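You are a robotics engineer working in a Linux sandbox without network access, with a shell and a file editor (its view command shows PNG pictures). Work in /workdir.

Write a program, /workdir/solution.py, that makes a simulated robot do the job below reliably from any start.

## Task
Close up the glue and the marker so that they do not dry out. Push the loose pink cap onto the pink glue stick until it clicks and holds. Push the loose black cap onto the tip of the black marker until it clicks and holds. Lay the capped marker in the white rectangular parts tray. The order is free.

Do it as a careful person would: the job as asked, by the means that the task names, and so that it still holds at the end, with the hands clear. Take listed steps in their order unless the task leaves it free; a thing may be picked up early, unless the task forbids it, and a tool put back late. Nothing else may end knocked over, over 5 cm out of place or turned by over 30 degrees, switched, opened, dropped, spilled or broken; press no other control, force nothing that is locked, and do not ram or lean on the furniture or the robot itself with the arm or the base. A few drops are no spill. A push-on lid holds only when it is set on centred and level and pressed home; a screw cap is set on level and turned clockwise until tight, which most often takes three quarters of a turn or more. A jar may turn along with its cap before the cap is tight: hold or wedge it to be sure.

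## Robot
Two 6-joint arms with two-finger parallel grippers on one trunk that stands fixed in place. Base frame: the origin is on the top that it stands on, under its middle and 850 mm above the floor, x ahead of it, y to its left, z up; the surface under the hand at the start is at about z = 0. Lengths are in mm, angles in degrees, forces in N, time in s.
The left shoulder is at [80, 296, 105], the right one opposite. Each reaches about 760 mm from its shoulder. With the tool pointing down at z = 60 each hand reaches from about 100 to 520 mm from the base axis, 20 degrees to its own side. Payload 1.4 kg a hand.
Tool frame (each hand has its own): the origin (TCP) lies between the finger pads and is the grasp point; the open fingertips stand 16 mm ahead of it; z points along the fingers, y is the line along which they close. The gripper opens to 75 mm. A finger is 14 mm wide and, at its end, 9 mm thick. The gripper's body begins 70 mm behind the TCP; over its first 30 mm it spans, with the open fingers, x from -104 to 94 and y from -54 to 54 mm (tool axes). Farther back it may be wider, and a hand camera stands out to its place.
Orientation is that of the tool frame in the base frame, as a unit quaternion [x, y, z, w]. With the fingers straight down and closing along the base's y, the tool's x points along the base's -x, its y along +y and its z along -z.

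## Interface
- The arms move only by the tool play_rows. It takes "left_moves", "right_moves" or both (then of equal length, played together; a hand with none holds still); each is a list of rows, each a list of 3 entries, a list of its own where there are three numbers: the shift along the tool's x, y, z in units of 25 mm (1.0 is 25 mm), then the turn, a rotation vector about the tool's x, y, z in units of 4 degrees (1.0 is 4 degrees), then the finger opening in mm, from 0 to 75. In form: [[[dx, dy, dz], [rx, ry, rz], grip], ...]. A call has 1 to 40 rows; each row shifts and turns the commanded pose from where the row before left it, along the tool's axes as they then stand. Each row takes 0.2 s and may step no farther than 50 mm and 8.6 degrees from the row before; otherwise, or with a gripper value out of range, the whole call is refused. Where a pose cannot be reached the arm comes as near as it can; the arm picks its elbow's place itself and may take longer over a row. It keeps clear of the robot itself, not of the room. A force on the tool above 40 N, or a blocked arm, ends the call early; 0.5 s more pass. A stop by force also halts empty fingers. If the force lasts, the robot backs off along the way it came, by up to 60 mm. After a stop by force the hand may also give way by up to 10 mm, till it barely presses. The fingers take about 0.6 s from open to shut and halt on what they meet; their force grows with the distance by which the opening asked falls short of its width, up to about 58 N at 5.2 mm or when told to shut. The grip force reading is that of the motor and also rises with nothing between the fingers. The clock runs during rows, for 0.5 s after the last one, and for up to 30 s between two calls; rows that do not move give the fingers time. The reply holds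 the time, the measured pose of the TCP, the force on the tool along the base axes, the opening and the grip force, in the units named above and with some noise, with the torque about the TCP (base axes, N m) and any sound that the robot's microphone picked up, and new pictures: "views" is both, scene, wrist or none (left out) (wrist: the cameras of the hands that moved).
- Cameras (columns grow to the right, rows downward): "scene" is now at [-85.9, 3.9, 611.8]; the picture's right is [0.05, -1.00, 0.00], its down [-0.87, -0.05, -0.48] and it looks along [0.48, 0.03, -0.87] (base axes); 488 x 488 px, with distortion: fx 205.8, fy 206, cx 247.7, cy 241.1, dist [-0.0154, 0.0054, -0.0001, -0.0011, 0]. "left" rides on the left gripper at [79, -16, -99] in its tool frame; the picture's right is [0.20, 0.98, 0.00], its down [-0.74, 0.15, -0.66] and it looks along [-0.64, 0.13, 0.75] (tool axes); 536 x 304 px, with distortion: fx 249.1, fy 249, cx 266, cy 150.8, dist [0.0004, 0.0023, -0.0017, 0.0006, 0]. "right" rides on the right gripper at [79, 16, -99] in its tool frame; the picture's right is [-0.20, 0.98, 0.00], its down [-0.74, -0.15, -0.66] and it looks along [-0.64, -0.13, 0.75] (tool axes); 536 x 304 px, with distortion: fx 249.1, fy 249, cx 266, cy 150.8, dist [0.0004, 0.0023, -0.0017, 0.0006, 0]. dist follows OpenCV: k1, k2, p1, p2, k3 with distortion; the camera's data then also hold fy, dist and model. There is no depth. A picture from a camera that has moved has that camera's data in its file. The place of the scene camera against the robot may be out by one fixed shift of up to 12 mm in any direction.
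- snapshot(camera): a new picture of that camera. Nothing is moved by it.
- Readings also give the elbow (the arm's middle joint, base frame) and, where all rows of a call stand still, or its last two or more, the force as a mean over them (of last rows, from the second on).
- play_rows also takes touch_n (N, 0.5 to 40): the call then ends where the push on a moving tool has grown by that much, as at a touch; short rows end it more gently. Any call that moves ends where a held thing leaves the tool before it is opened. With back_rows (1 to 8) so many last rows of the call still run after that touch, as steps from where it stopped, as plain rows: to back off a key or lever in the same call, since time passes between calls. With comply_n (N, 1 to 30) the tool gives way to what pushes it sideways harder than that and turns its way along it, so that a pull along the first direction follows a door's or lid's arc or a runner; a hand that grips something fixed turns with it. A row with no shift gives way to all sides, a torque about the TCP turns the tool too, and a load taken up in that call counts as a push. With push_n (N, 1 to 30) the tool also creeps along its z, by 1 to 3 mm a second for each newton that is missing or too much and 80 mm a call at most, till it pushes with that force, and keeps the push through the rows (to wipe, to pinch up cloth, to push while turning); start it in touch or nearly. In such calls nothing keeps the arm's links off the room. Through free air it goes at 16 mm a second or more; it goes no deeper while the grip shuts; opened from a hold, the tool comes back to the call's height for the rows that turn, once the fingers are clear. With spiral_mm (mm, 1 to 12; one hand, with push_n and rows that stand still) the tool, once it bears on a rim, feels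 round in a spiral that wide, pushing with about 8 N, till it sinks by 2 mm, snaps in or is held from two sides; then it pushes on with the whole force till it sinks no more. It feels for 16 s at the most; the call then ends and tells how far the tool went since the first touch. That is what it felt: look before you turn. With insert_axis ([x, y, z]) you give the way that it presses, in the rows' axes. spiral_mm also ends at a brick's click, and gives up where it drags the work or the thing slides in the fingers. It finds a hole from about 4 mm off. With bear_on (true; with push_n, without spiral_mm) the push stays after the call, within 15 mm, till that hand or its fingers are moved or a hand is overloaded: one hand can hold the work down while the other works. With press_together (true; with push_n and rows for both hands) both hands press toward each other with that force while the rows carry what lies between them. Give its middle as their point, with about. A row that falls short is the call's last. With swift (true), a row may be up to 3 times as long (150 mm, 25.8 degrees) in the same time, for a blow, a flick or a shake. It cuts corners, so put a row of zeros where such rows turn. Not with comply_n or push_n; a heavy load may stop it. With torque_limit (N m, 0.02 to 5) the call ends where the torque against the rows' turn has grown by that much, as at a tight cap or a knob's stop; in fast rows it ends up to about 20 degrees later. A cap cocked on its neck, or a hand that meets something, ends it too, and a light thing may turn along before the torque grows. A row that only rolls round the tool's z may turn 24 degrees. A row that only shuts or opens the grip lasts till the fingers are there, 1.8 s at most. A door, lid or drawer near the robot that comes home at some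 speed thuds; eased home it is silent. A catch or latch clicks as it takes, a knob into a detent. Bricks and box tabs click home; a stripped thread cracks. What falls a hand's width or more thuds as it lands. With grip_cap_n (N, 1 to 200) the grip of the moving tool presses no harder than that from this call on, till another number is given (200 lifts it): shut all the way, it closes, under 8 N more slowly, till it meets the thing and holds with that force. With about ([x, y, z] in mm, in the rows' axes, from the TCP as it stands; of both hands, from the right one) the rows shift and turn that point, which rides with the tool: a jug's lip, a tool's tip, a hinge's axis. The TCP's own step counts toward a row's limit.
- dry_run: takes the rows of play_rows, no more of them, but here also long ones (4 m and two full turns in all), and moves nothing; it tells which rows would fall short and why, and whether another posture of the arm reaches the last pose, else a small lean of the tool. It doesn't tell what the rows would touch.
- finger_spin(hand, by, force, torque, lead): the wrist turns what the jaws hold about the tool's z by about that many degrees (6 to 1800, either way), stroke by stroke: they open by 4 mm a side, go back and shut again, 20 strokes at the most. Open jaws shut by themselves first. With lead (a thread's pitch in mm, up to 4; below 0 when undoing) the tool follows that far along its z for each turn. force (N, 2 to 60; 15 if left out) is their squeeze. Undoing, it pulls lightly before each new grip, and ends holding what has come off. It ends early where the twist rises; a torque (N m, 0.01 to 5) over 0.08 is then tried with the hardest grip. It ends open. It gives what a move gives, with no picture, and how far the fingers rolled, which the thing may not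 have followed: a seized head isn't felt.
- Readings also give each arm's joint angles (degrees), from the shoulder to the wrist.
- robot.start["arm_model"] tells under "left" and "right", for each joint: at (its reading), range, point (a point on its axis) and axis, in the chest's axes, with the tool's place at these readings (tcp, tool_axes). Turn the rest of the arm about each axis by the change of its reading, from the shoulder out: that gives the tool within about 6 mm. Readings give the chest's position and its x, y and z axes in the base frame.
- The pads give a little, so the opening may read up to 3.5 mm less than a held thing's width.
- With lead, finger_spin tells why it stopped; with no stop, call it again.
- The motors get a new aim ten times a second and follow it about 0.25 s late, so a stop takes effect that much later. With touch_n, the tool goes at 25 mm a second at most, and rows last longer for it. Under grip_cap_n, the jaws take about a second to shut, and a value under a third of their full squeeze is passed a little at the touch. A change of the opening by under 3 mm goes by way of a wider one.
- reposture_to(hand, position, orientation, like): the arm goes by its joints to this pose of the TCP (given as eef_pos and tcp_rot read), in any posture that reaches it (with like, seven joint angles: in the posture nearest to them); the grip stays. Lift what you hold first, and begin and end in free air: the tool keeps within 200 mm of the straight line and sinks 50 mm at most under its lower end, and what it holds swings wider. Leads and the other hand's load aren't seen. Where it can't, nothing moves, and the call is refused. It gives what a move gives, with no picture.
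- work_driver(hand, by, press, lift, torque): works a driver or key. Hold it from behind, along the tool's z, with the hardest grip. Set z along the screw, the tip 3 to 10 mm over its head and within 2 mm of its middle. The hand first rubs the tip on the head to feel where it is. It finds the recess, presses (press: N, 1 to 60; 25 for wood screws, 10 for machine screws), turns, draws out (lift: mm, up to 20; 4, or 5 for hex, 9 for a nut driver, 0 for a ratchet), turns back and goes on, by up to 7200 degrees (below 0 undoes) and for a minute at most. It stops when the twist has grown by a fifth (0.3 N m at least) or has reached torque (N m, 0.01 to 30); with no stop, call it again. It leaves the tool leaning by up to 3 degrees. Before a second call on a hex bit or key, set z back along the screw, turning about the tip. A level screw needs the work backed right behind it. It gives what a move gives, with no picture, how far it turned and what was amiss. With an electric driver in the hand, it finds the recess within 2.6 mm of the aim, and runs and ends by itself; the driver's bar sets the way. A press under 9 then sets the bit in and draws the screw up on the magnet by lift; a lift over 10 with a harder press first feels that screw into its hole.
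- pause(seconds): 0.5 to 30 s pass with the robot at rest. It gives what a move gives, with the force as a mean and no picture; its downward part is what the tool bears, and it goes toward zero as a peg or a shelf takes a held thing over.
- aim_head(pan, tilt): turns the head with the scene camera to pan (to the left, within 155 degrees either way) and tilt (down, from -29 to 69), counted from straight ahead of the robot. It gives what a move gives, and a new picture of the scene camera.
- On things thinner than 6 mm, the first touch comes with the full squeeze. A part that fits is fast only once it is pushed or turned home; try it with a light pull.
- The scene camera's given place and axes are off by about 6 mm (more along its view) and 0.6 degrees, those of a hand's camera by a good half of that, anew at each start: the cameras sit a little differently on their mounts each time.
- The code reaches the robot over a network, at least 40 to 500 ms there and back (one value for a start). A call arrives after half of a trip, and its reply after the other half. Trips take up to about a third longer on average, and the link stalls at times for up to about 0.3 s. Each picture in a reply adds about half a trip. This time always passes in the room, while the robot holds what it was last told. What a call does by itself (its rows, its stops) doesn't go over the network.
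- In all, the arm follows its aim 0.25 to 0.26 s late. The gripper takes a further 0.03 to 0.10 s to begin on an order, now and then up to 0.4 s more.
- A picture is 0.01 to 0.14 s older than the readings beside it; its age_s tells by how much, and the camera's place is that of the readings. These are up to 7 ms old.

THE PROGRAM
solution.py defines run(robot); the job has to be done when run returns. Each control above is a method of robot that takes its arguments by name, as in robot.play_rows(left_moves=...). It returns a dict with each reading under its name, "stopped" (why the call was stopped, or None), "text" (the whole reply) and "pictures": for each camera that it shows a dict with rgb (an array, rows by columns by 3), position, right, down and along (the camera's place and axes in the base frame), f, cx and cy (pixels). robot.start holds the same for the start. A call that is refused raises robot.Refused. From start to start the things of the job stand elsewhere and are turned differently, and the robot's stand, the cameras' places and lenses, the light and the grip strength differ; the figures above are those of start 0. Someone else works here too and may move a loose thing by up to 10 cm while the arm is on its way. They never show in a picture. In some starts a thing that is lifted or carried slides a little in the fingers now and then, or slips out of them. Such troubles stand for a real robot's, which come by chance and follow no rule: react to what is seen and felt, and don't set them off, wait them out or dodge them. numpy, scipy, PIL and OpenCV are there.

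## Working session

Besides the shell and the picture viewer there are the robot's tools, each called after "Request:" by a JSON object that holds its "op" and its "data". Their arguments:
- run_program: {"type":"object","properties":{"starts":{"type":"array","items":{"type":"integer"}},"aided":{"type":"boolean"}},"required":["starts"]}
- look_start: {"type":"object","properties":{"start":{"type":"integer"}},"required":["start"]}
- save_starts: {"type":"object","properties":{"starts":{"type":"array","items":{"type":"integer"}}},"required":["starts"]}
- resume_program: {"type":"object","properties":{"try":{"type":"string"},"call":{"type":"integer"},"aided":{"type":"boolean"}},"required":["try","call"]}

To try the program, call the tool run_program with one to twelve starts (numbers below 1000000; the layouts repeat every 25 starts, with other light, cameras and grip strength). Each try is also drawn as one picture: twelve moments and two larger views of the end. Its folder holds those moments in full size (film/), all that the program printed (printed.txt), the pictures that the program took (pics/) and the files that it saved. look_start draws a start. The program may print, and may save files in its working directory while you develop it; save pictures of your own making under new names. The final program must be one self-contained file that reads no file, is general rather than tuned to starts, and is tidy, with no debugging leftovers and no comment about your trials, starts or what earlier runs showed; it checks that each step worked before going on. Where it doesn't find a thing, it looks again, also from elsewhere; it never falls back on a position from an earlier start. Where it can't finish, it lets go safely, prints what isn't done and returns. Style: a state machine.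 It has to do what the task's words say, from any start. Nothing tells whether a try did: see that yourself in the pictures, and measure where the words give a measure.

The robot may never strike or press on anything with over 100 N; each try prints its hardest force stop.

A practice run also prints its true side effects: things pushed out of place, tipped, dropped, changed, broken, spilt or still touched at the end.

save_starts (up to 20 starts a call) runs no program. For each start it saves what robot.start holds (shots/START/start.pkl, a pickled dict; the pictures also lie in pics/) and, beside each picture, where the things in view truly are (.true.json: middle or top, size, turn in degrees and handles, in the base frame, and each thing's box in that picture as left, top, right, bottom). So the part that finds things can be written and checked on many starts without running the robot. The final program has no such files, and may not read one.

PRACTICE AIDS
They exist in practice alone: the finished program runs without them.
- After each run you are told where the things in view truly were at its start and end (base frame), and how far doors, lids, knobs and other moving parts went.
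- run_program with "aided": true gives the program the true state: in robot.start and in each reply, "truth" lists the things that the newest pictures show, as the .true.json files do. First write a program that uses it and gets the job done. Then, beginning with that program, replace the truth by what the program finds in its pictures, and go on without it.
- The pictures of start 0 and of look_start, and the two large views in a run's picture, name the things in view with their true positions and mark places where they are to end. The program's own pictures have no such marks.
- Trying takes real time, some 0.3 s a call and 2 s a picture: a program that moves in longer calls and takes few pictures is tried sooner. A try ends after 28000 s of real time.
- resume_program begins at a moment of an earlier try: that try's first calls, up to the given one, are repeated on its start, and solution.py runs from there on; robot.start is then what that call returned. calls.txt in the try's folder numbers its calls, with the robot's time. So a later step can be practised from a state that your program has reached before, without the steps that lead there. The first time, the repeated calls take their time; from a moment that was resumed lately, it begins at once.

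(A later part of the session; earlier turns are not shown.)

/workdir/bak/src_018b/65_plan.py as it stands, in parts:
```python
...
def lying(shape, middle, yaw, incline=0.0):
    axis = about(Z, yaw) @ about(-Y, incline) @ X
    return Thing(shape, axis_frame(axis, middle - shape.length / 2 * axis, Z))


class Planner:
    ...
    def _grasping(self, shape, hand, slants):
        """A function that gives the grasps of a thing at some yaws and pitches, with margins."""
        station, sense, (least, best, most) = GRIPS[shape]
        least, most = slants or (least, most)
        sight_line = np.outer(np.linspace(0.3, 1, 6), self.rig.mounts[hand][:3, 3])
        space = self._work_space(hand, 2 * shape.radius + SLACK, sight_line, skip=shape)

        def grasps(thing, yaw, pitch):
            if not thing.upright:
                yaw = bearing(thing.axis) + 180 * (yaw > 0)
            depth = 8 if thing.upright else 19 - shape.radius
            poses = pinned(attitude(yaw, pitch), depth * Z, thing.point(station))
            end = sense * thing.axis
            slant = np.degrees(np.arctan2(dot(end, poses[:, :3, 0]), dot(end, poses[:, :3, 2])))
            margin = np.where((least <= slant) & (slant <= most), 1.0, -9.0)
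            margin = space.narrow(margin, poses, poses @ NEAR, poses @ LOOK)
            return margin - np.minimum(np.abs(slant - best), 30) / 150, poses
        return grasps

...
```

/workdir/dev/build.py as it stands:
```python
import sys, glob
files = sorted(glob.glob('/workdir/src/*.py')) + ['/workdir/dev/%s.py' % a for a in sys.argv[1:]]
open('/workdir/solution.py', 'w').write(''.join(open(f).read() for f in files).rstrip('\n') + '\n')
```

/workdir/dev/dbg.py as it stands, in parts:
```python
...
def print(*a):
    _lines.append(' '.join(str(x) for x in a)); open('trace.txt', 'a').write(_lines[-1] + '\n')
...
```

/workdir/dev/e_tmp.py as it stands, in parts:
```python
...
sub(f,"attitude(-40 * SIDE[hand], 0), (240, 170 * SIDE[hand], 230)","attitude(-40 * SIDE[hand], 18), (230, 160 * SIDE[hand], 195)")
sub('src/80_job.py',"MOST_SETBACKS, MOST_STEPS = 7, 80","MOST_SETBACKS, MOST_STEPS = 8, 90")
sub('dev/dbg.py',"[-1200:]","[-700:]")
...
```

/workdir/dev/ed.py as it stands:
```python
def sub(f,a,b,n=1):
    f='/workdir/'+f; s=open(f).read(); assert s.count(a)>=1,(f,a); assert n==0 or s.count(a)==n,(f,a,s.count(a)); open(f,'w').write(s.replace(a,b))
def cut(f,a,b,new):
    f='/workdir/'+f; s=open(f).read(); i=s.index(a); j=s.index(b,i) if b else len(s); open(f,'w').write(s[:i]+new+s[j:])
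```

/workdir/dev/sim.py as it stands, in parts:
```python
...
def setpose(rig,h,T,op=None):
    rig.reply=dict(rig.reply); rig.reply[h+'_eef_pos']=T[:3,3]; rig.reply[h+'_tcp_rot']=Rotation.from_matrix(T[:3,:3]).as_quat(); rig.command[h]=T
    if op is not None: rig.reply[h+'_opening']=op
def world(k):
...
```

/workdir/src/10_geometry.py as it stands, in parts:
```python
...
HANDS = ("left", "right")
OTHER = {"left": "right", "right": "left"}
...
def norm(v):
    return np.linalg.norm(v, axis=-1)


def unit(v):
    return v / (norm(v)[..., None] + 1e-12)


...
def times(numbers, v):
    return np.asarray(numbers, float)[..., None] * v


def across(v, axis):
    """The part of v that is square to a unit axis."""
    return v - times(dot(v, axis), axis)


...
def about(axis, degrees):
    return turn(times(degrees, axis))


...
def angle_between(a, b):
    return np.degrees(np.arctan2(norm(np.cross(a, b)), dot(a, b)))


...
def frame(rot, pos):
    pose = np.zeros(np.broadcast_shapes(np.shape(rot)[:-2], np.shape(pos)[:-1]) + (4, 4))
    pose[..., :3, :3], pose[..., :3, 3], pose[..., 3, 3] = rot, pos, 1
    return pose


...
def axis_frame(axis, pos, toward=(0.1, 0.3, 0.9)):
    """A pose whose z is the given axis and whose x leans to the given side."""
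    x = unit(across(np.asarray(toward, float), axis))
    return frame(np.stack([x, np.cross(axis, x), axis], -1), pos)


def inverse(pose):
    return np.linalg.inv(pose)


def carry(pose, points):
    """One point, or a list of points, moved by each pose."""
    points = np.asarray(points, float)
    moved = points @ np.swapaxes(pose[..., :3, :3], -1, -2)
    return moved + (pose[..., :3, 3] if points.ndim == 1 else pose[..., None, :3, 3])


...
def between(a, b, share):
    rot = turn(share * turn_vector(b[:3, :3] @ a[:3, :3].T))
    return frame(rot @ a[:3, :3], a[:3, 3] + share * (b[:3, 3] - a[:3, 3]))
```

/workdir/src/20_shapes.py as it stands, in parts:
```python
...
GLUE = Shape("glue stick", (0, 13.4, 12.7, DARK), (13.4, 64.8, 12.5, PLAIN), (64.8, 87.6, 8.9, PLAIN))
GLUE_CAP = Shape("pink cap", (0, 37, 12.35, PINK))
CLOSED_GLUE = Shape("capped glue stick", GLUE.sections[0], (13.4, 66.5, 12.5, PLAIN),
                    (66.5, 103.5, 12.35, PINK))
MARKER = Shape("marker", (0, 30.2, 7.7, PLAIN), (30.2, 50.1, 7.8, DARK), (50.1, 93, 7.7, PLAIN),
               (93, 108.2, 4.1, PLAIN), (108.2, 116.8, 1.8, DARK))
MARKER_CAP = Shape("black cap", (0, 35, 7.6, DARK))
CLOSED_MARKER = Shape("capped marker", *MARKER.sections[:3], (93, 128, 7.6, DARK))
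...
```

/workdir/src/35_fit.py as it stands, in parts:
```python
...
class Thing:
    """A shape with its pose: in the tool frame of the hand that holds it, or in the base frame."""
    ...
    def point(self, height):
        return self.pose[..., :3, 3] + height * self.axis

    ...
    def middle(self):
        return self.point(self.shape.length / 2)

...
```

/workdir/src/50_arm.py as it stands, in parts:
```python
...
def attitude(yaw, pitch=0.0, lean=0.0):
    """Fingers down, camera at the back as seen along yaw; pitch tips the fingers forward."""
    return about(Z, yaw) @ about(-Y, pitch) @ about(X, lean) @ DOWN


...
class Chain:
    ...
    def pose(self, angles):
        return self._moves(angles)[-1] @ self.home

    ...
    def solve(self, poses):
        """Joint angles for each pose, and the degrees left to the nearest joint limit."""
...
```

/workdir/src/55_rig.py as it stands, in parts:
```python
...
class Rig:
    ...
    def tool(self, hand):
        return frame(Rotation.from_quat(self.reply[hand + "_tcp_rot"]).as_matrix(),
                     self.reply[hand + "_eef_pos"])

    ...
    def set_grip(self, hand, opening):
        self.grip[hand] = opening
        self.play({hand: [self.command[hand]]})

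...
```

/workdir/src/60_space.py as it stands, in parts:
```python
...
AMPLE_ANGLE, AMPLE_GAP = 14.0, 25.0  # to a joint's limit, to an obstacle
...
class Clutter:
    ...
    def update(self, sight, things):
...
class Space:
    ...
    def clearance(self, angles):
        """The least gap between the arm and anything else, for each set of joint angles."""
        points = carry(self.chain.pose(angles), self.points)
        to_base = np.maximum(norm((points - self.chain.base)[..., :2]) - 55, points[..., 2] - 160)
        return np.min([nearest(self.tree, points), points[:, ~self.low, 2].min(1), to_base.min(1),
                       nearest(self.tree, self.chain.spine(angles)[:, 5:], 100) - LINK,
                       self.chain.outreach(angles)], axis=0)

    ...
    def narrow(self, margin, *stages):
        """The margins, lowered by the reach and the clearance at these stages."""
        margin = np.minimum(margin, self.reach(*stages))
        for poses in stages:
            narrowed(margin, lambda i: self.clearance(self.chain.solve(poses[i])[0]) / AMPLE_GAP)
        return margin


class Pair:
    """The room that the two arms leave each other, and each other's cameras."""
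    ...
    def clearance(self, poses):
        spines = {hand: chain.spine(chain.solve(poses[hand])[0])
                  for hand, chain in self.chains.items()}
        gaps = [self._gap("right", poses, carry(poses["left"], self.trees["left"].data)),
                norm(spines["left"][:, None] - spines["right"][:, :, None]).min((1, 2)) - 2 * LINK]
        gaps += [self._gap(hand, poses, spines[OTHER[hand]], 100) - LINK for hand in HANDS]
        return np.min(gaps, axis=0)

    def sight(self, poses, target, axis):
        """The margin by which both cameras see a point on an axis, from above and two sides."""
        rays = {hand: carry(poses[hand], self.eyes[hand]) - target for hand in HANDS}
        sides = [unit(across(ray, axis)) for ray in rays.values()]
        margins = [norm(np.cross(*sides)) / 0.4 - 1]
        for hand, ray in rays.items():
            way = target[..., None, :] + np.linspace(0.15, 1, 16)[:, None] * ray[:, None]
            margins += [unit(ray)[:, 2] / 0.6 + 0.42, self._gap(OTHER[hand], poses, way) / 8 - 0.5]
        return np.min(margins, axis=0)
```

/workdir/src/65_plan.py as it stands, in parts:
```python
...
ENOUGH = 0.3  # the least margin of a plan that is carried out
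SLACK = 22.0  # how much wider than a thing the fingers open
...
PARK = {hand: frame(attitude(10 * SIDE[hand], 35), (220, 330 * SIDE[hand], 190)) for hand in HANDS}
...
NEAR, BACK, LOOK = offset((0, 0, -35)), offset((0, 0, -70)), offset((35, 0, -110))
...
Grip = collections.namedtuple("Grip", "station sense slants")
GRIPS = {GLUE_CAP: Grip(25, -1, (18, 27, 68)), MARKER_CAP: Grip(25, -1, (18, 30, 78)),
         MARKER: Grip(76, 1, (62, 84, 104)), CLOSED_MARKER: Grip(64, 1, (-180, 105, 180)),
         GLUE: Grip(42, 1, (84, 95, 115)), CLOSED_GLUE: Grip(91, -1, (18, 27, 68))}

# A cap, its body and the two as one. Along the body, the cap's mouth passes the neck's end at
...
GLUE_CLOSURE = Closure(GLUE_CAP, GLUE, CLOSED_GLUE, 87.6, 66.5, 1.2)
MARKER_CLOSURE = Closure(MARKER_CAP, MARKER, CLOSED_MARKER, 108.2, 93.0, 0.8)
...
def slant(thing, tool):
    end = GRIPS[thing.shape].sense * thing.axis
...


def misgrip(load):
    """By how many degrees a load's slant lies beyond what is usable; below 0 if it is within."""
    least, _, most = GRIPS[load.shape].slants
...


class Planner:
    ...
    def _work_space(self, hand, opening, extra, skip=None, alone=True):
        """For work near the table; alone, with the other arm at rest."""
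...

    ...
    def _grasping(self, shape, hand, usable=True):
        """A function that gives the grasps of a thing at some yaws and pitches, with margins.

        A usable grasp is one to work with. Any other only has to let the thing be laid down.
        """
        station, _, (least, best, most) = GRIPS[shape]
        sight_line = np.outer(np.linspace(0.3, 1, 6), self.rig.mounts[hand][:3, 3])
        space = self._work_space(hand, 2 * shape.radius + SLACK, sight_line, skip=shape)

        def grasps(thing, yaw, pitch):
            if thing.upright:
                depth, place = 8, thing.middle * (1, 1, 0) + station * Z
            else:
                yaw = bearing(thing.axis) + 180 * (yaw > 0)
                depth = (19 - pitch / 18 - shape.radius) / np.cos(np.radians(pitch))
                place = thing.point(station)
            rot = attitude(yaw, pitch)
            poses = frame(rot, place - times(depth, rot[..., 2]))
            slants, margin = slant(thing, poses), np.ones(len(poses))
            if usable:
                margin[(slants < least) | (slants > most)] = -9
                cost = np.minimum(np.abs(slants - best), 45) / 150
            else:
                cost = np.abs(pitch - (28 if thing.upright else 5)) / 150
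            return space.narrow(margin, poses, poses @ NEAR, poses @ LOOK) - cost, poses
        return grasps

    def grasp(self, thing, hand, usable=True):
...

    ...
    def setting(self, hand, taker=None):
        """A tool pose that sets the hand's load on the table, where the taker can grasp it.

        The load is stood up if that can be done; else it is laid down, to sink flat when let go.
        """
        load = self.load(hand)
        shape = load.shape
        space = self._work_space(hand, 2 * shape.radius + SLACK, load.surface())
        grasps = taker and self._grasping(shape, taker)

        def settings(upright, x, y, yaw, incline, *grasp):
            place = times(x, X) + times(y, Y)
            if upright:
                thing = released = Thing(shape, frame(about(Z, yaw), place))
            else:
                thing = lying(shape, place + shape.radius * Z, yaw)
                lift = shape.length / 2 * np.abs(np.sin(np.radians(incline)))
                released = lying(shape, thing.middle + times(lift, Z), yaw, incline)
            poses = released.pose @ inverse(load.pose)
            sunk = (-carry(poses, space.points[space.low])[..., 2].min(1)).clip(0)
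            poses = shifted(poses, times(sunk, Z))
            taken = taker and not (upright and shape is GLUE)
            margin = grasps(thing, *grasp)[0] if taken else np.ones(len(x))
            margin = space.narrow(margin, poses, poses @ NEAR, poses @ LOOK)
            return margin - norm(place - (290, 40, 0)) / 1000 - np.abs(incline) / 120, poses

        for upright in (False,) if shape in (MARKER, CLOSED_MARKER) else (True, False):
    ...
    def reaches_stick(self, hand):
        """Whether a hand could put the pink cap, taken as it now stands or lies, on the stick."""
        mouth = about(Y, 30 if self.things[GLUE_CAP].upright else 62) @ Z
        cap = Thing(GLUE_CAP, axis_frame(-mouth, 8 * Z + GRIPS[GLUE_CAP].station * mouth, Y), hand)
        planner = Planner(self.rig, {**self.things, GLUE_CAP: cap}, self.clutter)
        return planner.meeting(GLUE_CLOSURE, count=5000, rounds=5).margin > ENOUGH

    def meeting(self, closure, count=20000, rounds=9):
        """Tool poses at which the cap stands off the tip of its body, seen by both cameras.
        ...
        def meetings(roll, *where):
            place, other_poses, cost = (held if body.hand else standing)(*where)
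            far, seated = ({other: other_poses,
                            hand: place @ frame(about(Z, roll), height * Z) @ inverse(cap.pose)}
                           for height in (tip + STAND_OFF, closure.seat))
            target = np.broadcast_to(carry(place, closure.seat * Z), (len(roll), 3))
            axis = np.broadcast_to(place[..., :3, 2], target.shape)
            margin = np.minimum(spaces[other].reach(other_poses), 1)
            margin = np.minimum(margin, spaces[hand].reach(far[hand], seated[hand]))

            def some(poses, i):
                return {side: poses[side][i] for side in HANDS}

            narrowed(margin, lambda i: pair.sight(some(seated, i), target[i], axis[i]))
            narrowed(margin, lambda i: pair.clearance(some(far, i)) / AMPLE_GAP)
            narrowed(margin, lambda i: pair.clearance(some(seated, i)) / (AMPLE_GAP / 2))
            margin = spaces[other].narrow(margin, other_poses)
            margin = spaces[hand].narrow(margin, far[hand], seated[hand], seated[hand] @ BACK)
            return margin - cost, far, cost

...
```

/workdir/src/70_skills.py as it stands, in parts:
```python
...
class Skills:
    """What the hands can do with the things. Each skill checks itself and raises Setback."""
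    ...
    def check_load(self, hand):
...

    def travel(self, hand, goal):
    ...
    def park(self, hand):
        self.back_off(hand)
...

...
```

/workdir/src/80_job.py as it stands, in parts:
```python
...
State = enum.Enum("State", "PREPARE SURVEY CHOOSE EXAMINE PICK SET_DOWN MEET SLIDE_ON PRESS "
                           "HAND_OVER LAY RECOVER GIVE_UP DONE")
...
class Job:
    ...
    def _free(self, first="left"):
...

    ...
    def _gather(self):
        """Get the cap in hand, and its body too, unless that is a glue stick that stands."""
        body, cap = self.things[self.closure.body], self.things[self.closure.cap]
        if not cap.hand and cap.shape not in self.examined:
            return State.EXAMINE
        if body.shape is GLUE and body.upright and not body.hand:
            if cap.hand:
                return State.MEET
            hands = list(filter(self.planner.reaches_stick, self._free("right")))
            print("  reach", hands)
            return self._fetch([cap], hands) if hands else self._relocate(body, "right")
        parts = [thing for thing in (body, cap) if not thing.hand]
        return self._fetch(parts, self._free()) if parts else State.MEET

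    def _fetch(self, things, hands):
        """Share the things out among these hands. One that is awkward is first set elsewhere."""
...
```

View /tmp/a.png

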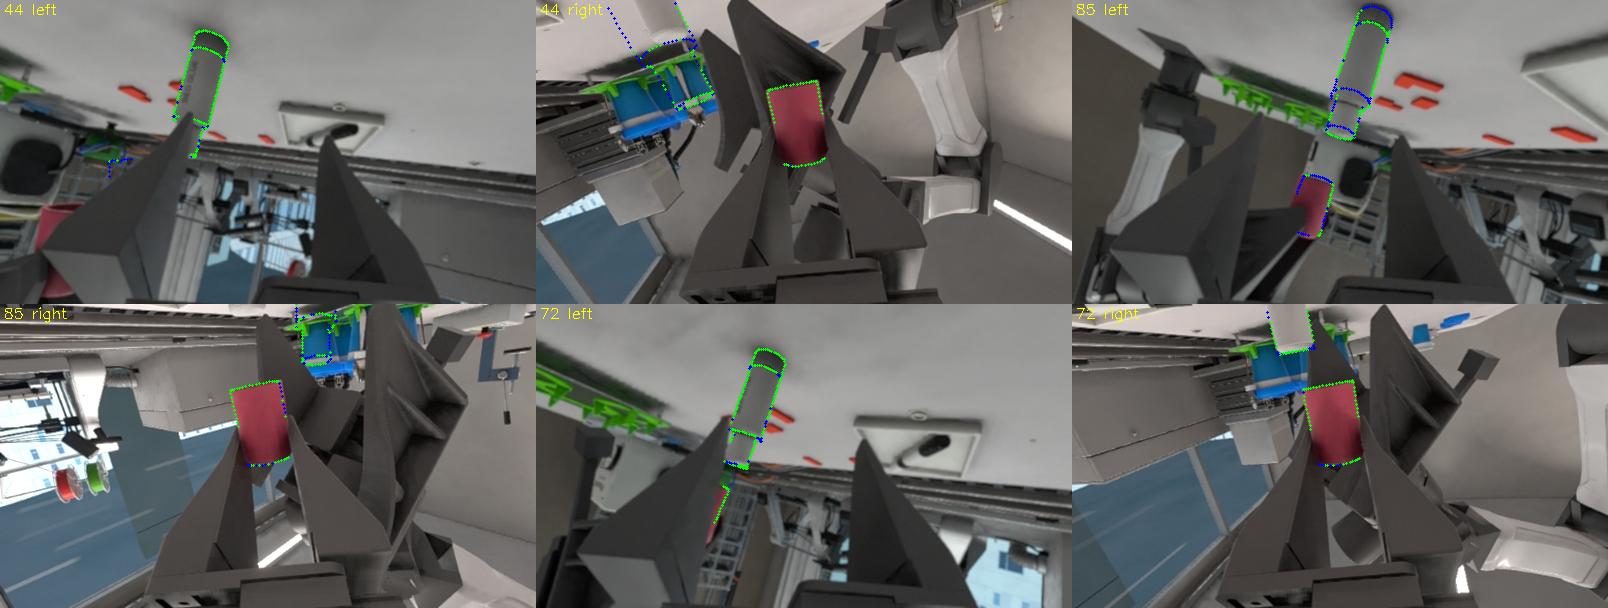

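```bash
cd /workdir/dev; cat ed.py; cat > /tmp/e.py <<'EOF'
from ed import *
f='src/65_plan.py'
sub(f,"""GRIPS = {GLUE_CAP: Grip(25, -1, (18, 27, 68)), MARKER_CAP: Grip(25, -1, (18, 30, 78)),
         MARKER: Grip(76, 1, (62, 84, 104)), CLOSED_MARKER: Grip(64, 1, (-180, 105, 180)),
         GLUE: Grip(42, 1, (84, 95, 115)), CLOSED_GLUE: Grip(91, -1, (18, 27, 68))}
""","""GRIPS = {GLUE_CAP: Grip(25, -1, (18, 27, 44)), MARKER_CAP: Grip(25, -1, (18, 30, 44)),
         MARKER: Grip(76, 1, (62, 84, 104)), CLOSED_MARKER: Grip(64, 1, (-180, 105, 180)),
         GLUE: Grip(42, 1, (84, 95, 115)), CLOSED_GLUE: Grip(91, -1, (18, 27, 44))}
CAPS = (MARKER_CAP, GLUE_CAP)
STANDABLE = (-45, 8, 60)  # the slants at which a lying thing is taken up to be stood on its end
""")
sub(f,"""        A usable grasp is one to work with. Any other only has to let the thing be laid down.
        \"\"\"
        station, _, (least, best, most) = GRIPS[shape]
""","""        A usable grasp is one to work with or, for a thing that lies but ought to stand, one to
        stand it up with. Any other only has to let the thing be laid down.
        \"\"\"
        station, sense, slants = GRIPS[shape]
""")
sub(f,"""            slants, margin = slant(thing, poses), np.ones(len(poses))
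            if usable:
                margin[(slants < least) | (slants > most)] = -9
                cost = np.minimum(np.abs(slants - best), 45) / 150
""","""            margin = np.ones(len(poses))
            if usable:
                least, best, most = STANDABLE if sense < 0 and not thing.upright else slants
                found = slant(thing, poses)
                margin[(found < least) | (found > most)] = -9
                cost = np.minimum(np.abs(found - best), 30) / 150
""")
sub(f,"""        The load is stood up if that can be done; else it is laid down, to sink flat when let go.
""","""        The load is stood up if that can be done, or else laid down. It may be let go at an
        incline from which it sinks onto its foot or its side.
""")
sub(f,"""        grasps = taker and self._grasping(shape, taker)

""","""        grasps = taker and self._grasping(shape, taker)
        steady = 0.55 * np.degrees(np.arctan(2 * shape.radius / shape.length))

""")
sub(f,"""                thing = released = Thing(shape, frame(about(Z, yaw), place))
""","""                tilt = incline * steady / 45
                thing = Thing(shape, frame(about(Z, yaw), place))
                lift = shape.radius * np.abs(np.sin(np.radians(tilt)))
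                released = Thing(shape, thing.pose @ frame(about(Y, tilt), times(lift, Z)))
""")
sub(f,"""            return margin - norm(place - (290, 40, 0)) / 1000 - np.abs(incline) / 120, poses
""","""            return margin - norm(place - (290, 40, 0)) / 1000 - np.abs(incline) / 180, poses
""")
sub(f,"""        \"\"\"Whether a hand could put the pink cap, taken as it now stands or lies, on the stick.\"\"\"
        mouth = about(Y, 30 if self.things[GLUE_CAP].upright else 62) @ Z
""","""        \"\"\"Whether a hand could put the pink cap on the stick where that stands.\"\"\"
        mouth = about(Y, 30) @ Z
""")
f='src/60_space.py'
sub(f,"unit(ray)[:, 2] / 0.6 + 0.42","unit(ray)[:, 2] / 0.4 - 0.2")
f='src/80_job.py'
sub(f,"""            return State.EXAMINE
        if body.shape is GLUE""","""            return State.EXAMINE
        if not cap.hand and not cap.upright:
            return self._fetch([cap], self._free("right"))
        if cap.hand and misgrip(cap) > 6:
            self.hand = self.taker = cap.hand
            return State.SET_DOWN
        if body.shape is GLUE""")
EOF
PYTHONPATH=. python /tmp/e.py; grep -n "unit(ray)\[:, 2\]" ../bak/*/60_space.py
cat > t44.py <<'EOF'
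from sim import *
rig,things,P,S,T=world(int(sys.argv[1]))
for h in HANDS: setpose(rig,h,PARK[h])
for shape in (MARKER_CAP,GLUE_CAP):
    old=things[shape]
    for pos in ((250,-60),(350,30)):
      for yaw in range(0,360,60):
        th=things[shape]=lying(shape,np.array([*pos,shape.radius]),yaw)
        o='%s %s %d:'%(shape.name,pos,yaw)
        for h in HANDS:
            p=P.grasp(th,h); o+=' %s %.2f sl %.0f'%(h[0],p.margin,slant(th,p.pose))
            if p.margin>ENOUGH and h=='right':
                held=Thing(shape,inverse(p.pose)@th.pose)
                things[shape]=Thing(shape,axis_frame(unit(across(held.axis,Y)),across(held.point(0),Y),-Z),h)
                t0=time.time(); s=P.setting(h,h); w=Thing(shape,s.pose@things[shape].pose)
                o+=' -> set %.2f tilt %.0f at %s %.0fs'%(s.margin,angle_between(w.axis,Z),w.middle.round(),time.time()-t0)
                things[shape]=th
        print(o,flush=True)
    things[shape]=old
EOF
OMP_NUM_THREADS=1 python t44.py 9
```

```text
def sub(f,a,b,n=1):
    f='/workdir/'+f; s=open(f).read(); assert s.count(a)>=1,(f,a); assert n==0 or s.count(a)==n,(f,a,s.count(a)); open(f,'w').write(s.replace(a,b))
def cut(f,a,b,new):
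    f='/workdir/'+f; s=open(f).read(); i=s.index(a); j=s.index(b,i) if b else len(s); open(f,'w').write(s[:i]+new+s[j:])
../bak/src_016/60_space.py:103:            margins += [unit(ray)[:, 2] / 0.35, self._gap(OTHER[hand], poses, way) / 8 - 0.5]
../bak/src_018/60_space.py:103:            margins += [unit(ray)[:, 2] / 0.35, self._gap(OTHER[hand], poses, way) / 8 - 0.5]
../bak/src_018b/60_space.py:103:            margins += [unit(ray)[:, 2] / 0.35, self._gap(OTHER[hand], poses, way) / 8 - 0.5]
../bak/src_021/60_space.py:104:            margins += [unit(ray)[:, 2] / 0.35, self._gap(OTHER[hand], poses, way) / 8 - 0.5]
../bak/src_024/60_space.py:105:            margins += [unit(ray)[:, 2] / 0.6 + 0.42, self._gap(OTHER[hand], poses, way) / 8 - 0.5]
black cap (250, -60) 0: l -2.62 sl 60 r -1.68 sl 60
black cap (250, -60) 60: l -0.01 sl -44 r -3.21 sl 60
black cap (250, -60) 120: l 0.12 sl -45 r -0.95 sl 60
black cap (250, -60) 180: l 0.23 sl 58 r 0.23 sl 58
black cap (250, -60) 240: l -2.94 sl 60 r -1.03 sl -45
black cap (250, -60) 300: l -5.18 sl 60 r -0.03 sl 60
black cap (350, 30) 0: l -3.53 sl 60 r -4.67 sl 60
black cap (350, 30) 60: l -0.07 sl 58 r -6.34 sl 60
black cap (350, 30) 120: l -0.10 sl -45 r -2.89 sl 60
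black cap (350, 30) 180: l -0.12 sl -45 r -0.12 sl -45
black cap (350, 30) 240: l -1.90 sl 60 r 0.01 sl -45
black cap (350, 30) 300: l -4.57 sl 60 r 0.26 sl 60
pink cap (250, -60) 0: l -2.59 sl 60 r -1.61 sl 60
pink cap (250, -60) 60: l -0.05 sl -44 r -3.22 sl 60
pink cap (250, -60) 120: l 0.12 sl -45 r -0.91 sl 60
pink cap (250, -60) 180: l 0.64 sl 60 r 0.64 sl 60 -> set 0.76 tilt 15 at [262.  19.  21.] 9s
pink cap (250, -60) 240: l -2.84 sl 60 r -0.81 sl -45
pink cap (250, -60) 300: l -5.04 sl 60 r 0.07 sl 60
pink cap (350, 30) 0: l -3.42 sl 60 r -4.56 sl 60
pink cap (350, 30) 60: l -0.11 sl 60 r -6.19 sl 60
pink cap (350, 30) 120: l -0.08 sl -45 r -2.81 sl 60
pink cap (350, 30) 180: l -0.11 sl -45 r -0.11 sl -45
pink cap (350, 30) 240: l -1.78 sl 60 r -0.03 sl -45
pink cap (350, 30) 300: l -4.44 sl 60 r 0.37 sl 60 -> set 0.77 tilt 15 at [270.  30.  21.] 9s
```

```bash
cd /workdir/dev; cat > t45.py <<'EOF'
from sim import *
rig,things,P,S,T=world(9)
print(rig.chains['left'].range.tolist())
for h in HANDS: setpose(rig,h,PARK[h])
shape=MARKER_CAP
del things[GLUE],things[MARKER]
h='right'
sp=P._work_space(h,2*shape.radius+SLACK,np.outer(np.linspace(0.3,1,6),rig.mounts[h][:3,3]),skip=shape)
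for pos in ((200,-100),(260,0),(350,30),(430,0)):
  for yaw in range(0,360,45):
    th=lying(shape,np.array([*pos,shape.radius]),yaw); o='%s %3d'%(pos,yaw)
    for flip,pitch in ((0,-30),(0,-20),(180,45),(180,36)):
        rot=attitude(yaw+flip,pitch); depth=(19-pitch/18-shape.radius)/np.cos(np.radians(pitch))
        p=frame(rot,th.point(25)-depth*rot[:,2]); ps=np.array([p,p@NEAR,p@LOOK])
        a,room=sp.chain.solve(ps)
        o+=' | %.0f room %s cl %s'%(slant(th,p),room.round().astype(int),sp.clearance(a).round().astype(int))
    print(o.replace('  ',' '))
EOF
OMP_NUM_THREADS=1 python t45.py
```

```text
[[-148.0, 173.0], [-88.0, 118.0], [2.0, 175.0], [-88.0, 88.0], [2.0, 178.0], [-118.0, 118.0]]
(200, -100)  0 | 60 room [ 16  8 -10] cl [ 4 10 45] | 70 room [24 16 -2] cl [ 6 18 45] | -45 room [-32 -34 -40] cl [ 8 10 33] | -54 room [-25 -28 -34] cl [ 9 18 38]
(200, -100) 45 | 60 room [ 6 -2 -21] cl [ 4 8 45] | 70 room [16 8 -8] cl [ 5 13 45] | -45 room [-57 -57 -58] cl [ 5 9 45] | -54 room [-56 -56 -57] cl [ 9 12 45]
(200, -100) 90 | 60 room [ 10  2 -16] cl [21 35 45] | 70 room [19 11 -6] cl [26 34 45] | -45 room [-44 -45 -48] cl [ 8 33 45] | -54 room [-40 -41 -45] cl [29 35 45]
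(200, -100) 135 | 60 room [26 18 -1] cl [20 16 45] | 70 room [31 23 5] cl [27 36 45] | -45 room [-13 -17 -28] cl [ 8 31 22] | -54 room [ -3 -8 -19] cl [29 43 41]
(200, -100) 180 | 60 room [27 33 15] cl [21 19 29] | 70 room [19 23 16] cl [27 37 45] | -45 room [31 33 3] cl [ 8 18 -10] | -54 room [33 38 16] cl [29 28 19]
(200, -100) 225 | 60 room [-43 -39 -37] cl [ 4 12 9] | 70 room [-45 -43 -44] cl [ 3 26 39] | -45 room [11 14 7] cl [ 8  8 -14] | -54 room [20 23 16] cl [ 23 16 -14]
(200, -100) 270 | 60 room [ 0 7 10] cl [ 1 2 34] | 70 room [-6 -3 -5] cl [ 2 23 45] | -45 room [19 23 20] cl [2 2 4] | -54 room [25 29 23] cl [ 4 4 19]
(200, -100) 315 | 60 room [36 27 7] cl [ 4 3 45] | 70 room [38 29 10] cl [ 4 21 45] | -45 room [ 8  1 -16] cl [ 3 2 19] | -54 room [18 12 -5] cl [ 3 4 36]
(260, 0)  0 | 60 room [ 0 -10 -37] cl [21 45 45] | 70 room [ 11  2 -16] cl [27 45 45] | -45 room [-27 -29 -45] cl [ 4 29 43] | -54 room [-21 -23 -40] cl [25 45 45]
(260, 0) 45 | 60 room [-29 -32 -45] cl [20 44 45] | 70 room [ -4 -18 -35] cl [27 45 45] | -45 room [-56 -56 -67] cl [ 8 28 34] | -54 room [-54 -55 -56] cl [29 45 45]
(260, 0) 90 | 60 room [-15 -31 -39] cl [21 45 45] | 70 room [ 1 -9 -34] cl [27 45 45] | -45 room [-43 -46 -56] cl [ 8 32 38] | -54 room [-39 -40 -43] cl [29 45 45]
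(260, 0) 135 | 60 room [ 16  8 -11] cl [21 45 45] | 70 room [22 15 -3] cl [27 45 45] | -45 room [ -7 -10 -26] cl [ 8 33 37] | -54 room [ 1 -2 -15] cl [29 45 45]
(260, 0) 180 | 60 room [14 18 19] cl [21 45 45] | 70 room [10 13 11] cl [27 45 45] | -45 room [46 45 27] cl [ 8 28 3] | -54 room [54 45 27] cl [29 45 5]
(260, 0) 225 | 60 room [-46 -45 -44] cl [21 33 45] | 70 room [-47 -46 -46] cl [27 35 45] | -45 room [32 31 25] cl [ 8 31 45] | -54 room [42 42 37] cl [21 34 45]
(260, 0) 270 | 60 room [-15 -12 -11] cl [ 4 16 45] | 70 room [-17 -15 -17] cl [ 7 29 45] | -45 room [39 39 39] cl [ 8 12 7] | -54 room [47 48 44] cl [ 9 22 31]
(260, 0) 315 | 60 room [34 26 8] cl [13 21 45] | 70 room [35 27 10] cl [17 28 45] | -45 room [21 15 0] cl [ 8 20 42] | -54 room [27 23 7] cl [20 28 45]
(350, 30)  0 | 60 room [-36 -46 -63] cl [ 7 28 45] | 70 room [-23 -32 -44] cl [ 4 25 45] | -45 room [-38 -44 -83] cl [ 1 18 16] | -54 room [-32 -35 -67] cl [ 6 16 30]
(350, 30) 45 | 60 room [-58 -70 -87] cl [ 7 28 45] | 70 room [-41 -51 -62] cl [ 4 25 45] | -45 room [ -60 -65 -114] cl [-5 11 18] | -54 room [-59 -60 -93] cl [ 7 19 27]
(350, 30) 90 | 60 room [-42 -53 -69] cl [11 31 45] | 70 room [-28 -37 -49] cl [10 27 45] | -45 room [-40 -50 -91] cl [-1 16 24] | -54 room [-34 -36 -74] cl [14 28 45]
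(350, 30) 135 | 60 room [ 10  1 -26] cl [21 45 45] | 70 room [ 15  7 -16] cl [27 45 45] | -45 room [ 3 -8 -33] cl [ 8 33 25] | -54 room [ 10  1 -29] cl [29 45 40]
(350, 30) 180 | 60 room [0 3 4] cl [17 45 45] | 70 room [-2 0 -1] cl [15 44 45] | -45 room [50 49 42] cl [ 8 33 45] | -54 room [56 49 36] cl [14 45 45]
(350, 30) 225 | 60 room [-57 -57 -57] cl [ 3 18 45] | 70 room [-57 -57 -57] cl [ 8 34 45] | -45 room [49 46 35] cl [ 7 20 24] | -54 room [60 58 49] cl [ 7 29 40]
(350, 30) 270 | 60 room [-10 -7 -6] cl [ 7 28 45] | 70 room [-11 -9 -10] cl [ 9 31 45] | -45 room [54 53 47] cl [ 8 21 7] | -54 room [62 55 43] cl [14 24 44]
(350, 30) 315 | 60 room [ 19 10 -11] cl [ 9 29 45] | 70 room [21 14 -6] cl [11 32 45] | -45 room [ 14  4 -22] cl [ 8 22 43] | -54 room [ 18 10 -13] cl [16 25 45]
(430, 0)  0 | 60 room [-63 -74 -91] cl [ 4 10 45] | 70 room [-48 -57 -69] cl [ 2 8 45] | -45 room [ -57 -71 -115] cl [-8 7 6] | -54 room [-42 -55 -96] cl [ 3 2 17]
(430, 0) 45 | 60 room [ -78 -91 -108] cl [ 2 21 44] | 70 room [-60 -70 -81] cl [ 1 14 45] | -45 room [ -69 -85 -136] cl [-11  4 12] | -54 room [ -58 -67 -114] cl [ 2 6 17]
(430, 0) 90 | 60 room [-52 -63 -79] cl [ 2 11 45] | 70 room [-39 -48 -60] cl [ 3 12 45] | -45 room [ -48 -61 -100] cl [-6 5 9] | -54 room [-36 -47 -84] cl [ 5 5 23]
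(430, 0) 135 | 60 room [ 14  5 -21] cl [ 2 29 45] | 70 room [ 16  8 -19] cl [ 3 30 45] | -45 room [ 10  0 -26] cl [ 2 22 45] | -54 room [ 14  4 -22] cl [ 2 24 45]
(430, 0) 180 | 60 room [-14 -12 -11] cl [ 4 28 45] | 70 room [-15 -13 -14] cl [ 4 30 45] | -45 room [56 55 50] cl [ 4 20 45] | -54 room [60 54 44] cl [ 4 24 45]
(430, 0) 225 | 60 room [-55 -54 -54] cl [ 3 21 45] | 70 room [-55 -54 -55] cl [ 3 30 45] | -45 room [58 55 42] cl [ 4 8 44] | -54 room [70 68 57] cl [ 4 22 45]
(430, 0) 270 | 60 room [1 3 5] cl [ 3 28 45] | 70 room [-1 1 0] cl [ 3 30 45] | -45 room [49 48 39] cl [ 2 20 45] | -54 room [50 44 32] cl [ 2 23 45]
(430, 0) 315 | 60 room [-11 -22 -37] cl [-4 -3 45] | 70 room [ 2 -16 -30] cl [ 3 18 45] | -45 room [-19 -24 -46] cl [ 6 16 18] | -54 room [ -3 -20 -39] cl [ 4 22 38]
```

```bash
cd /workdir/dev; cat > /tmp/e.py <<'EOF'
from ed import *
f='src/65_plan.py'
sub(f,"""CAPS = (MARKER_CAP, GLUE_CAP)
STANDABLE = (-45, 8, 60)  # the slants at which a lying thing is taken up to be stood on its end
""","""STANDABLE = (-54, 62)  # the slants with which a thing can be stood on its working end
""")
cut(f,"""            margin = np.ones(len(poses))
            if usable:""","""            return space.narrow(margin, poses, poses @ NEAR""","""            found = slant(thing, poses)
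            if not usable:
                fits, cost = True, np.abs(pitch - (28 if thing.upright else 5)) / 150
            elif sense < 0 and not thing.upright:
                spare = np.minimum(found - STANDABLE[0], STANDABLE[1] - found)
                fits, cost = spare > 0, (8 - spare) / 40
            else:
                fits, cost = (least < found) & (found < most), np.abs(found - best) / 150
            margin = np.where(fits, 1.0, -9.0)
""")
sub(f,"station, sense, slants = GRIPS[shape]","station, sense, (least, best, most) = GRIPS[shape]")
EOF
PYTHONPATH=. python /tmp/e.py; sed -i "s/if p.margin>ENOUGH and h=='right':/if p.margin>ENOUGH:/" t44.py; OMP_NUM_THREADS=1 python t44.py 9
```

```text
black cap (250, -60) 0: l -2.52 sl 62 r -1.48 sl 62
black cap (250, -60) 60: l 0.24 sl -44 r -3.14 sl 62
black cap (250, -60) 120: l 0.84 sl -52 -> set 0.42 tilt 13 at [347. 117.  19.] 4s r -0.82 sl 62
black cap (250, -60) 180: l 0.38 sl -45 -> set 0.79 tilt 8 at [253.  35.  18.] 7s r 0.33 sl 58 -> set 0.74 tilt 12 at [256.  48.  19.] 6s
black cap (250, -60) 240: l -2.73 sl 62 r -0.42 sl -54
black cap (250, -60) 300: l -4.85 sl 62 r 0.21 sl -44
black cap (350, 30) 0: l -3.27 sl 62 r -4.41 sl 62
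black cap (350, 30) 60: l 0.16 sl -45 r -5.99 sl 62
black cap (350, 30) 120: l 0.14 sl -44 r -2.73 sl 62
black cap (350, 30) 180: l 0.12 sl -46 r 0.12 sl -46
black cap (350, 30) 240: l -1.64 sl 62 r 0.26 sl -44
black cap (350, 30) 300: l -4.26 sl 62 r 0.56 sl -50 -> set 0.68 tilt 13 at [270.  38.  19.] 7s
pink cap (250, -60) 0: l -2.52 sl 62 r -1.43 sl 62
pink cap (250, -60) 60: l 0.20 sl -44 r -3.15 sl 62
pink cap (250, -60) 120: l 0.84 sl -52 -> set 0.72 tilt 17 at [273.  10.  21.] 5s r -0.78 sl 62
pink cap (250, -60) 180: l 0.84 sl -52 -> set 0.72 tilt 17 at [270.   8.  21.] 7s r 0.69 sl 61 -> set 0.76 tilt 16 at [270.  35.  21.] 8s
pink cap (250, -60) 240: l -2.64 sl 62 r -0.24 sl -54
pink cap (250, -60) 300: l -4.72 sl 62 r 0.30 sl -47
pink cap (350, 30) 0: l -3.17 sl 62 r -4.31 sl 62
pink cap (350, 30) 60: l 0.09 sl -44 r -5.85 sl 62
pink cap (350, 30) 120: l 0.15 sl -44 r -2.65 sl 62
pink cap (350, 30) 180: l 0.13 sl -44 r 0.13 sl -44
pink cap (350, 30) 240: l -1.55 sl 62 r 0.21 sl -44
pink cap (350, 30) 300: l -4.14 sl 62 r 0.60 sl -51 -> set 0.74 tilt 16 at [257.  26.  21.] 8s
```

```bash
cd /workdir/dev; cat > /tmp/e.py <<'EOF'
from ed import *
f='src/65_plan.py'
sub(f,"(8 - spare) / 40","(8 - spare).clip(0) / 40")
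sub(f,"np.abs(incline) / 180, poses","(incline / 70) ** 2, poses")
EOF
PYTHONPATH=. python /tmp/e.py; cat > t46.py <<'EOF'
from sim import *
def hold(shape,h,sl,depth):
    g=GRIPS[shape]; end=about(Y,sl)@Z; ax=g.sense*end
    return Thing(shape,axis_frame(ax,depth*Z-g.station*ax,-Z),h)
def rep(P,rig,cl,tag):
    t0=time.time(); p=P.meeting(cl); cap,body=P.things[cl.cap],P.things[cl.body]
    op={cap.hand:2*cap.shape.radius,OTHER[cap.hand]:2*body.shape.radius if body.hand else 75}
    pair=Pair(rig,op); ps={h:p.pose[h][None] for h in HANDS}
    tgt=carry(p.pose[cap.hand],cap.point(0))
    print(tag,'margin %.2f gap %.0f'%(p.margin,pair.clearance(ps)[0]),'elev',[round(float(unit(carry(p.pose[h],pair.eyes[h])-tgt)[2]),2) for h in HANDS],'%.0fs'%(time.time()-t0),flush=True)
for k in map(int,sys.argv[1:]):
    rig,things,P,S,T=world(k); base=dict(things)
    for sl in (27,48):
        things.update(base); things[GLUE_CAP]=hold(GLUE_CAP,'right',sl,8); rep(P,rig,GLUE_CLOSURE,f'{k} glue {sl} {things[GLUE].middle.round()}')
    for sl,ms in ((30,84),(30,102),(48,100)):
        things.update(base); things[MARKER_CAP]=hold(MARKER_CAP,'right',sl,8); things[MARKER]=hold(MARKER,'left',ms,11); rep(P,rig,MARKER_CLOSURE,f'{k} marker {sl} {ms}')
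EOF
export OMP_NUM_THREADS=1; python t46.py 9 10 > /tmp/o1 & python t46.py 19 20 > /tmp/o2; wait; cat /tmp/o1 /tmp/o2
```

```text
9 glue 27 [320.  62.  44.] margin 1.00 gap 25 elev [0.26, 0.57] 10s
9 glue 48 [320.  62.  44.] margin 0.47 gap 12 elev [-0.08, 0.27] 13s
9 marker 30 84 margin 1.00 gap 45 elev [0.44, 0.5] 9s
9 marker 30 102 margin 0.65 gap 45 elev [0.96, 0.82] 8s
9 marker 48 100 margin 0.60 gap 39 elev [0.78, 0.91] 8s
10 glue 27 [ 162. -138.   44.] margin 1.00 gap 26 elev [0.28, 0.58] 7s
10 glue 48 [ 162. -138.   44.] margin 0.50 gap 13 elev [-0.07, 0.28] 7s
10 marker 30 84 margin 1.00 gap 45 elev [0.43, 0.5] 9s
10 marker 30 102 margin 0.64 gap 45 elev [0.99, 0.68] 9s
10 marker 48 100 margin 0.56 gap 39 elev [0.9, 0.83] 9s
19 glue 27 [ 309. -183.   44.] margin 1.00 gap 25 elev [0.26, 0.57] 15s
19 glue 48 [ 309. -183.   44.] margin 0.48 gap 12 elev [-0.11, 0.27] 13s
19 marker 30 84 margin 1.00 gap 45 elev [0.42, 0.5] 8s
19 marker 30 102 margin 0.66 gap 45 elev [0.7, 0.94] 8s
19 marker 48 100 margin 0.60 gap 39 elev [0.88, 0.9] 8s
20 glue 27 [ 279. -244.   44.] margin 1.00 gap 25 elev [0.26, 0.57] 8s
20 glue 48 [ 279. -244.   44.] margin 0.48 gap 12 elev [-0.09, 0.27] 11s
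20 marker 30 84 margin 1.00 gap 45 elev [0.45, 0.48] 7s
20 marker 30 102 margin 0.66 gap 45 elev [0.98, 0.62] 7s
20 marker 48 100 margin 0.59 gap 39 elev [0.95, 0.33] 9s
```

```bash
cd /workdir/dev; cat > /tmp/e.py <<'EOF'
from ed import *
sub('src/60_space.py',"unit(ray)[:, 2] / 0.4 - 0.2","unit(ray)[:, 2] / 0.33")
sub('src/65_plan.py',"pair.clearance(some(far, i)) / AMPLE_GAP)","pair.clearance(some(far, i)) / AMPLE_GAP - 0.4)")
EOF
PYTHONPATH=. python /tmp/e.py; export OMP_NUM_THREADS=1; python t46.py 9  > /tmp/o1 & python t46.py 10 > /tmp/o2; wait; cat /tmp/o1 /tmp/o2
cat > drop.py <<'EOF'

_meet = Skills.meet; DROPS = [MARKER_CAP, GLUE_CAP]
def _dropping(self, closure, poses):
    if closure.cap in DROPS:
        DROPS.remove(closure.cap); hand = self.things[closure.cap].hand
        self.park("left"); self.travel(hand, between(self.rig.command[hand], poses[hand], 0.8))
        print('forced drop', closure.cap.name, self.rig.tool(hand)[:3, 3].round())
        self.rig.set_grip(hand, 60); self.check_load(hand)
    return _meet(self, closure, poses)
Skills.meet = _dropping
LIMIT[0] = 1500
EOF
python build.py dbg drop
```

```text
9 glue 27 [320.  62.  44.] margin 1.00 gap 35 elev [0.07, 0.57] 12s
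9 glue 48 [320.  62.  44.] margin 0.82 gap 31 elev [-0.06, 0.27] 12s
9 marker 30 84 margin 1.00 gap 45 elev [0.39, 0.53] 11s
9 marker 30 102 margin 0.65 gap 45 elev [0.99, 0.58] 10s
9 marker 48 100 margin 0.60 gap 39 elev [0.88, 0.87] 11s
10 glue 27 [ 162. -138.   44.] margin 1.00 gap 35 elev [0.08, 0.58] 9s
10 glue 48 [ 162. -138.   44.] margin 0.76 gap 29 elev [-0.05, 0.28] 8s
10 marker 30 84 margin 1.00 gap 45 elev [0.5, 0.35] 8s
10 marker 30 102 margin 0.64 gap 45 elev [0.77, 0.88] 10s
10 marker 48 100 margin 0.56 gap 39 elev [0.99, 0.7] 8s
```

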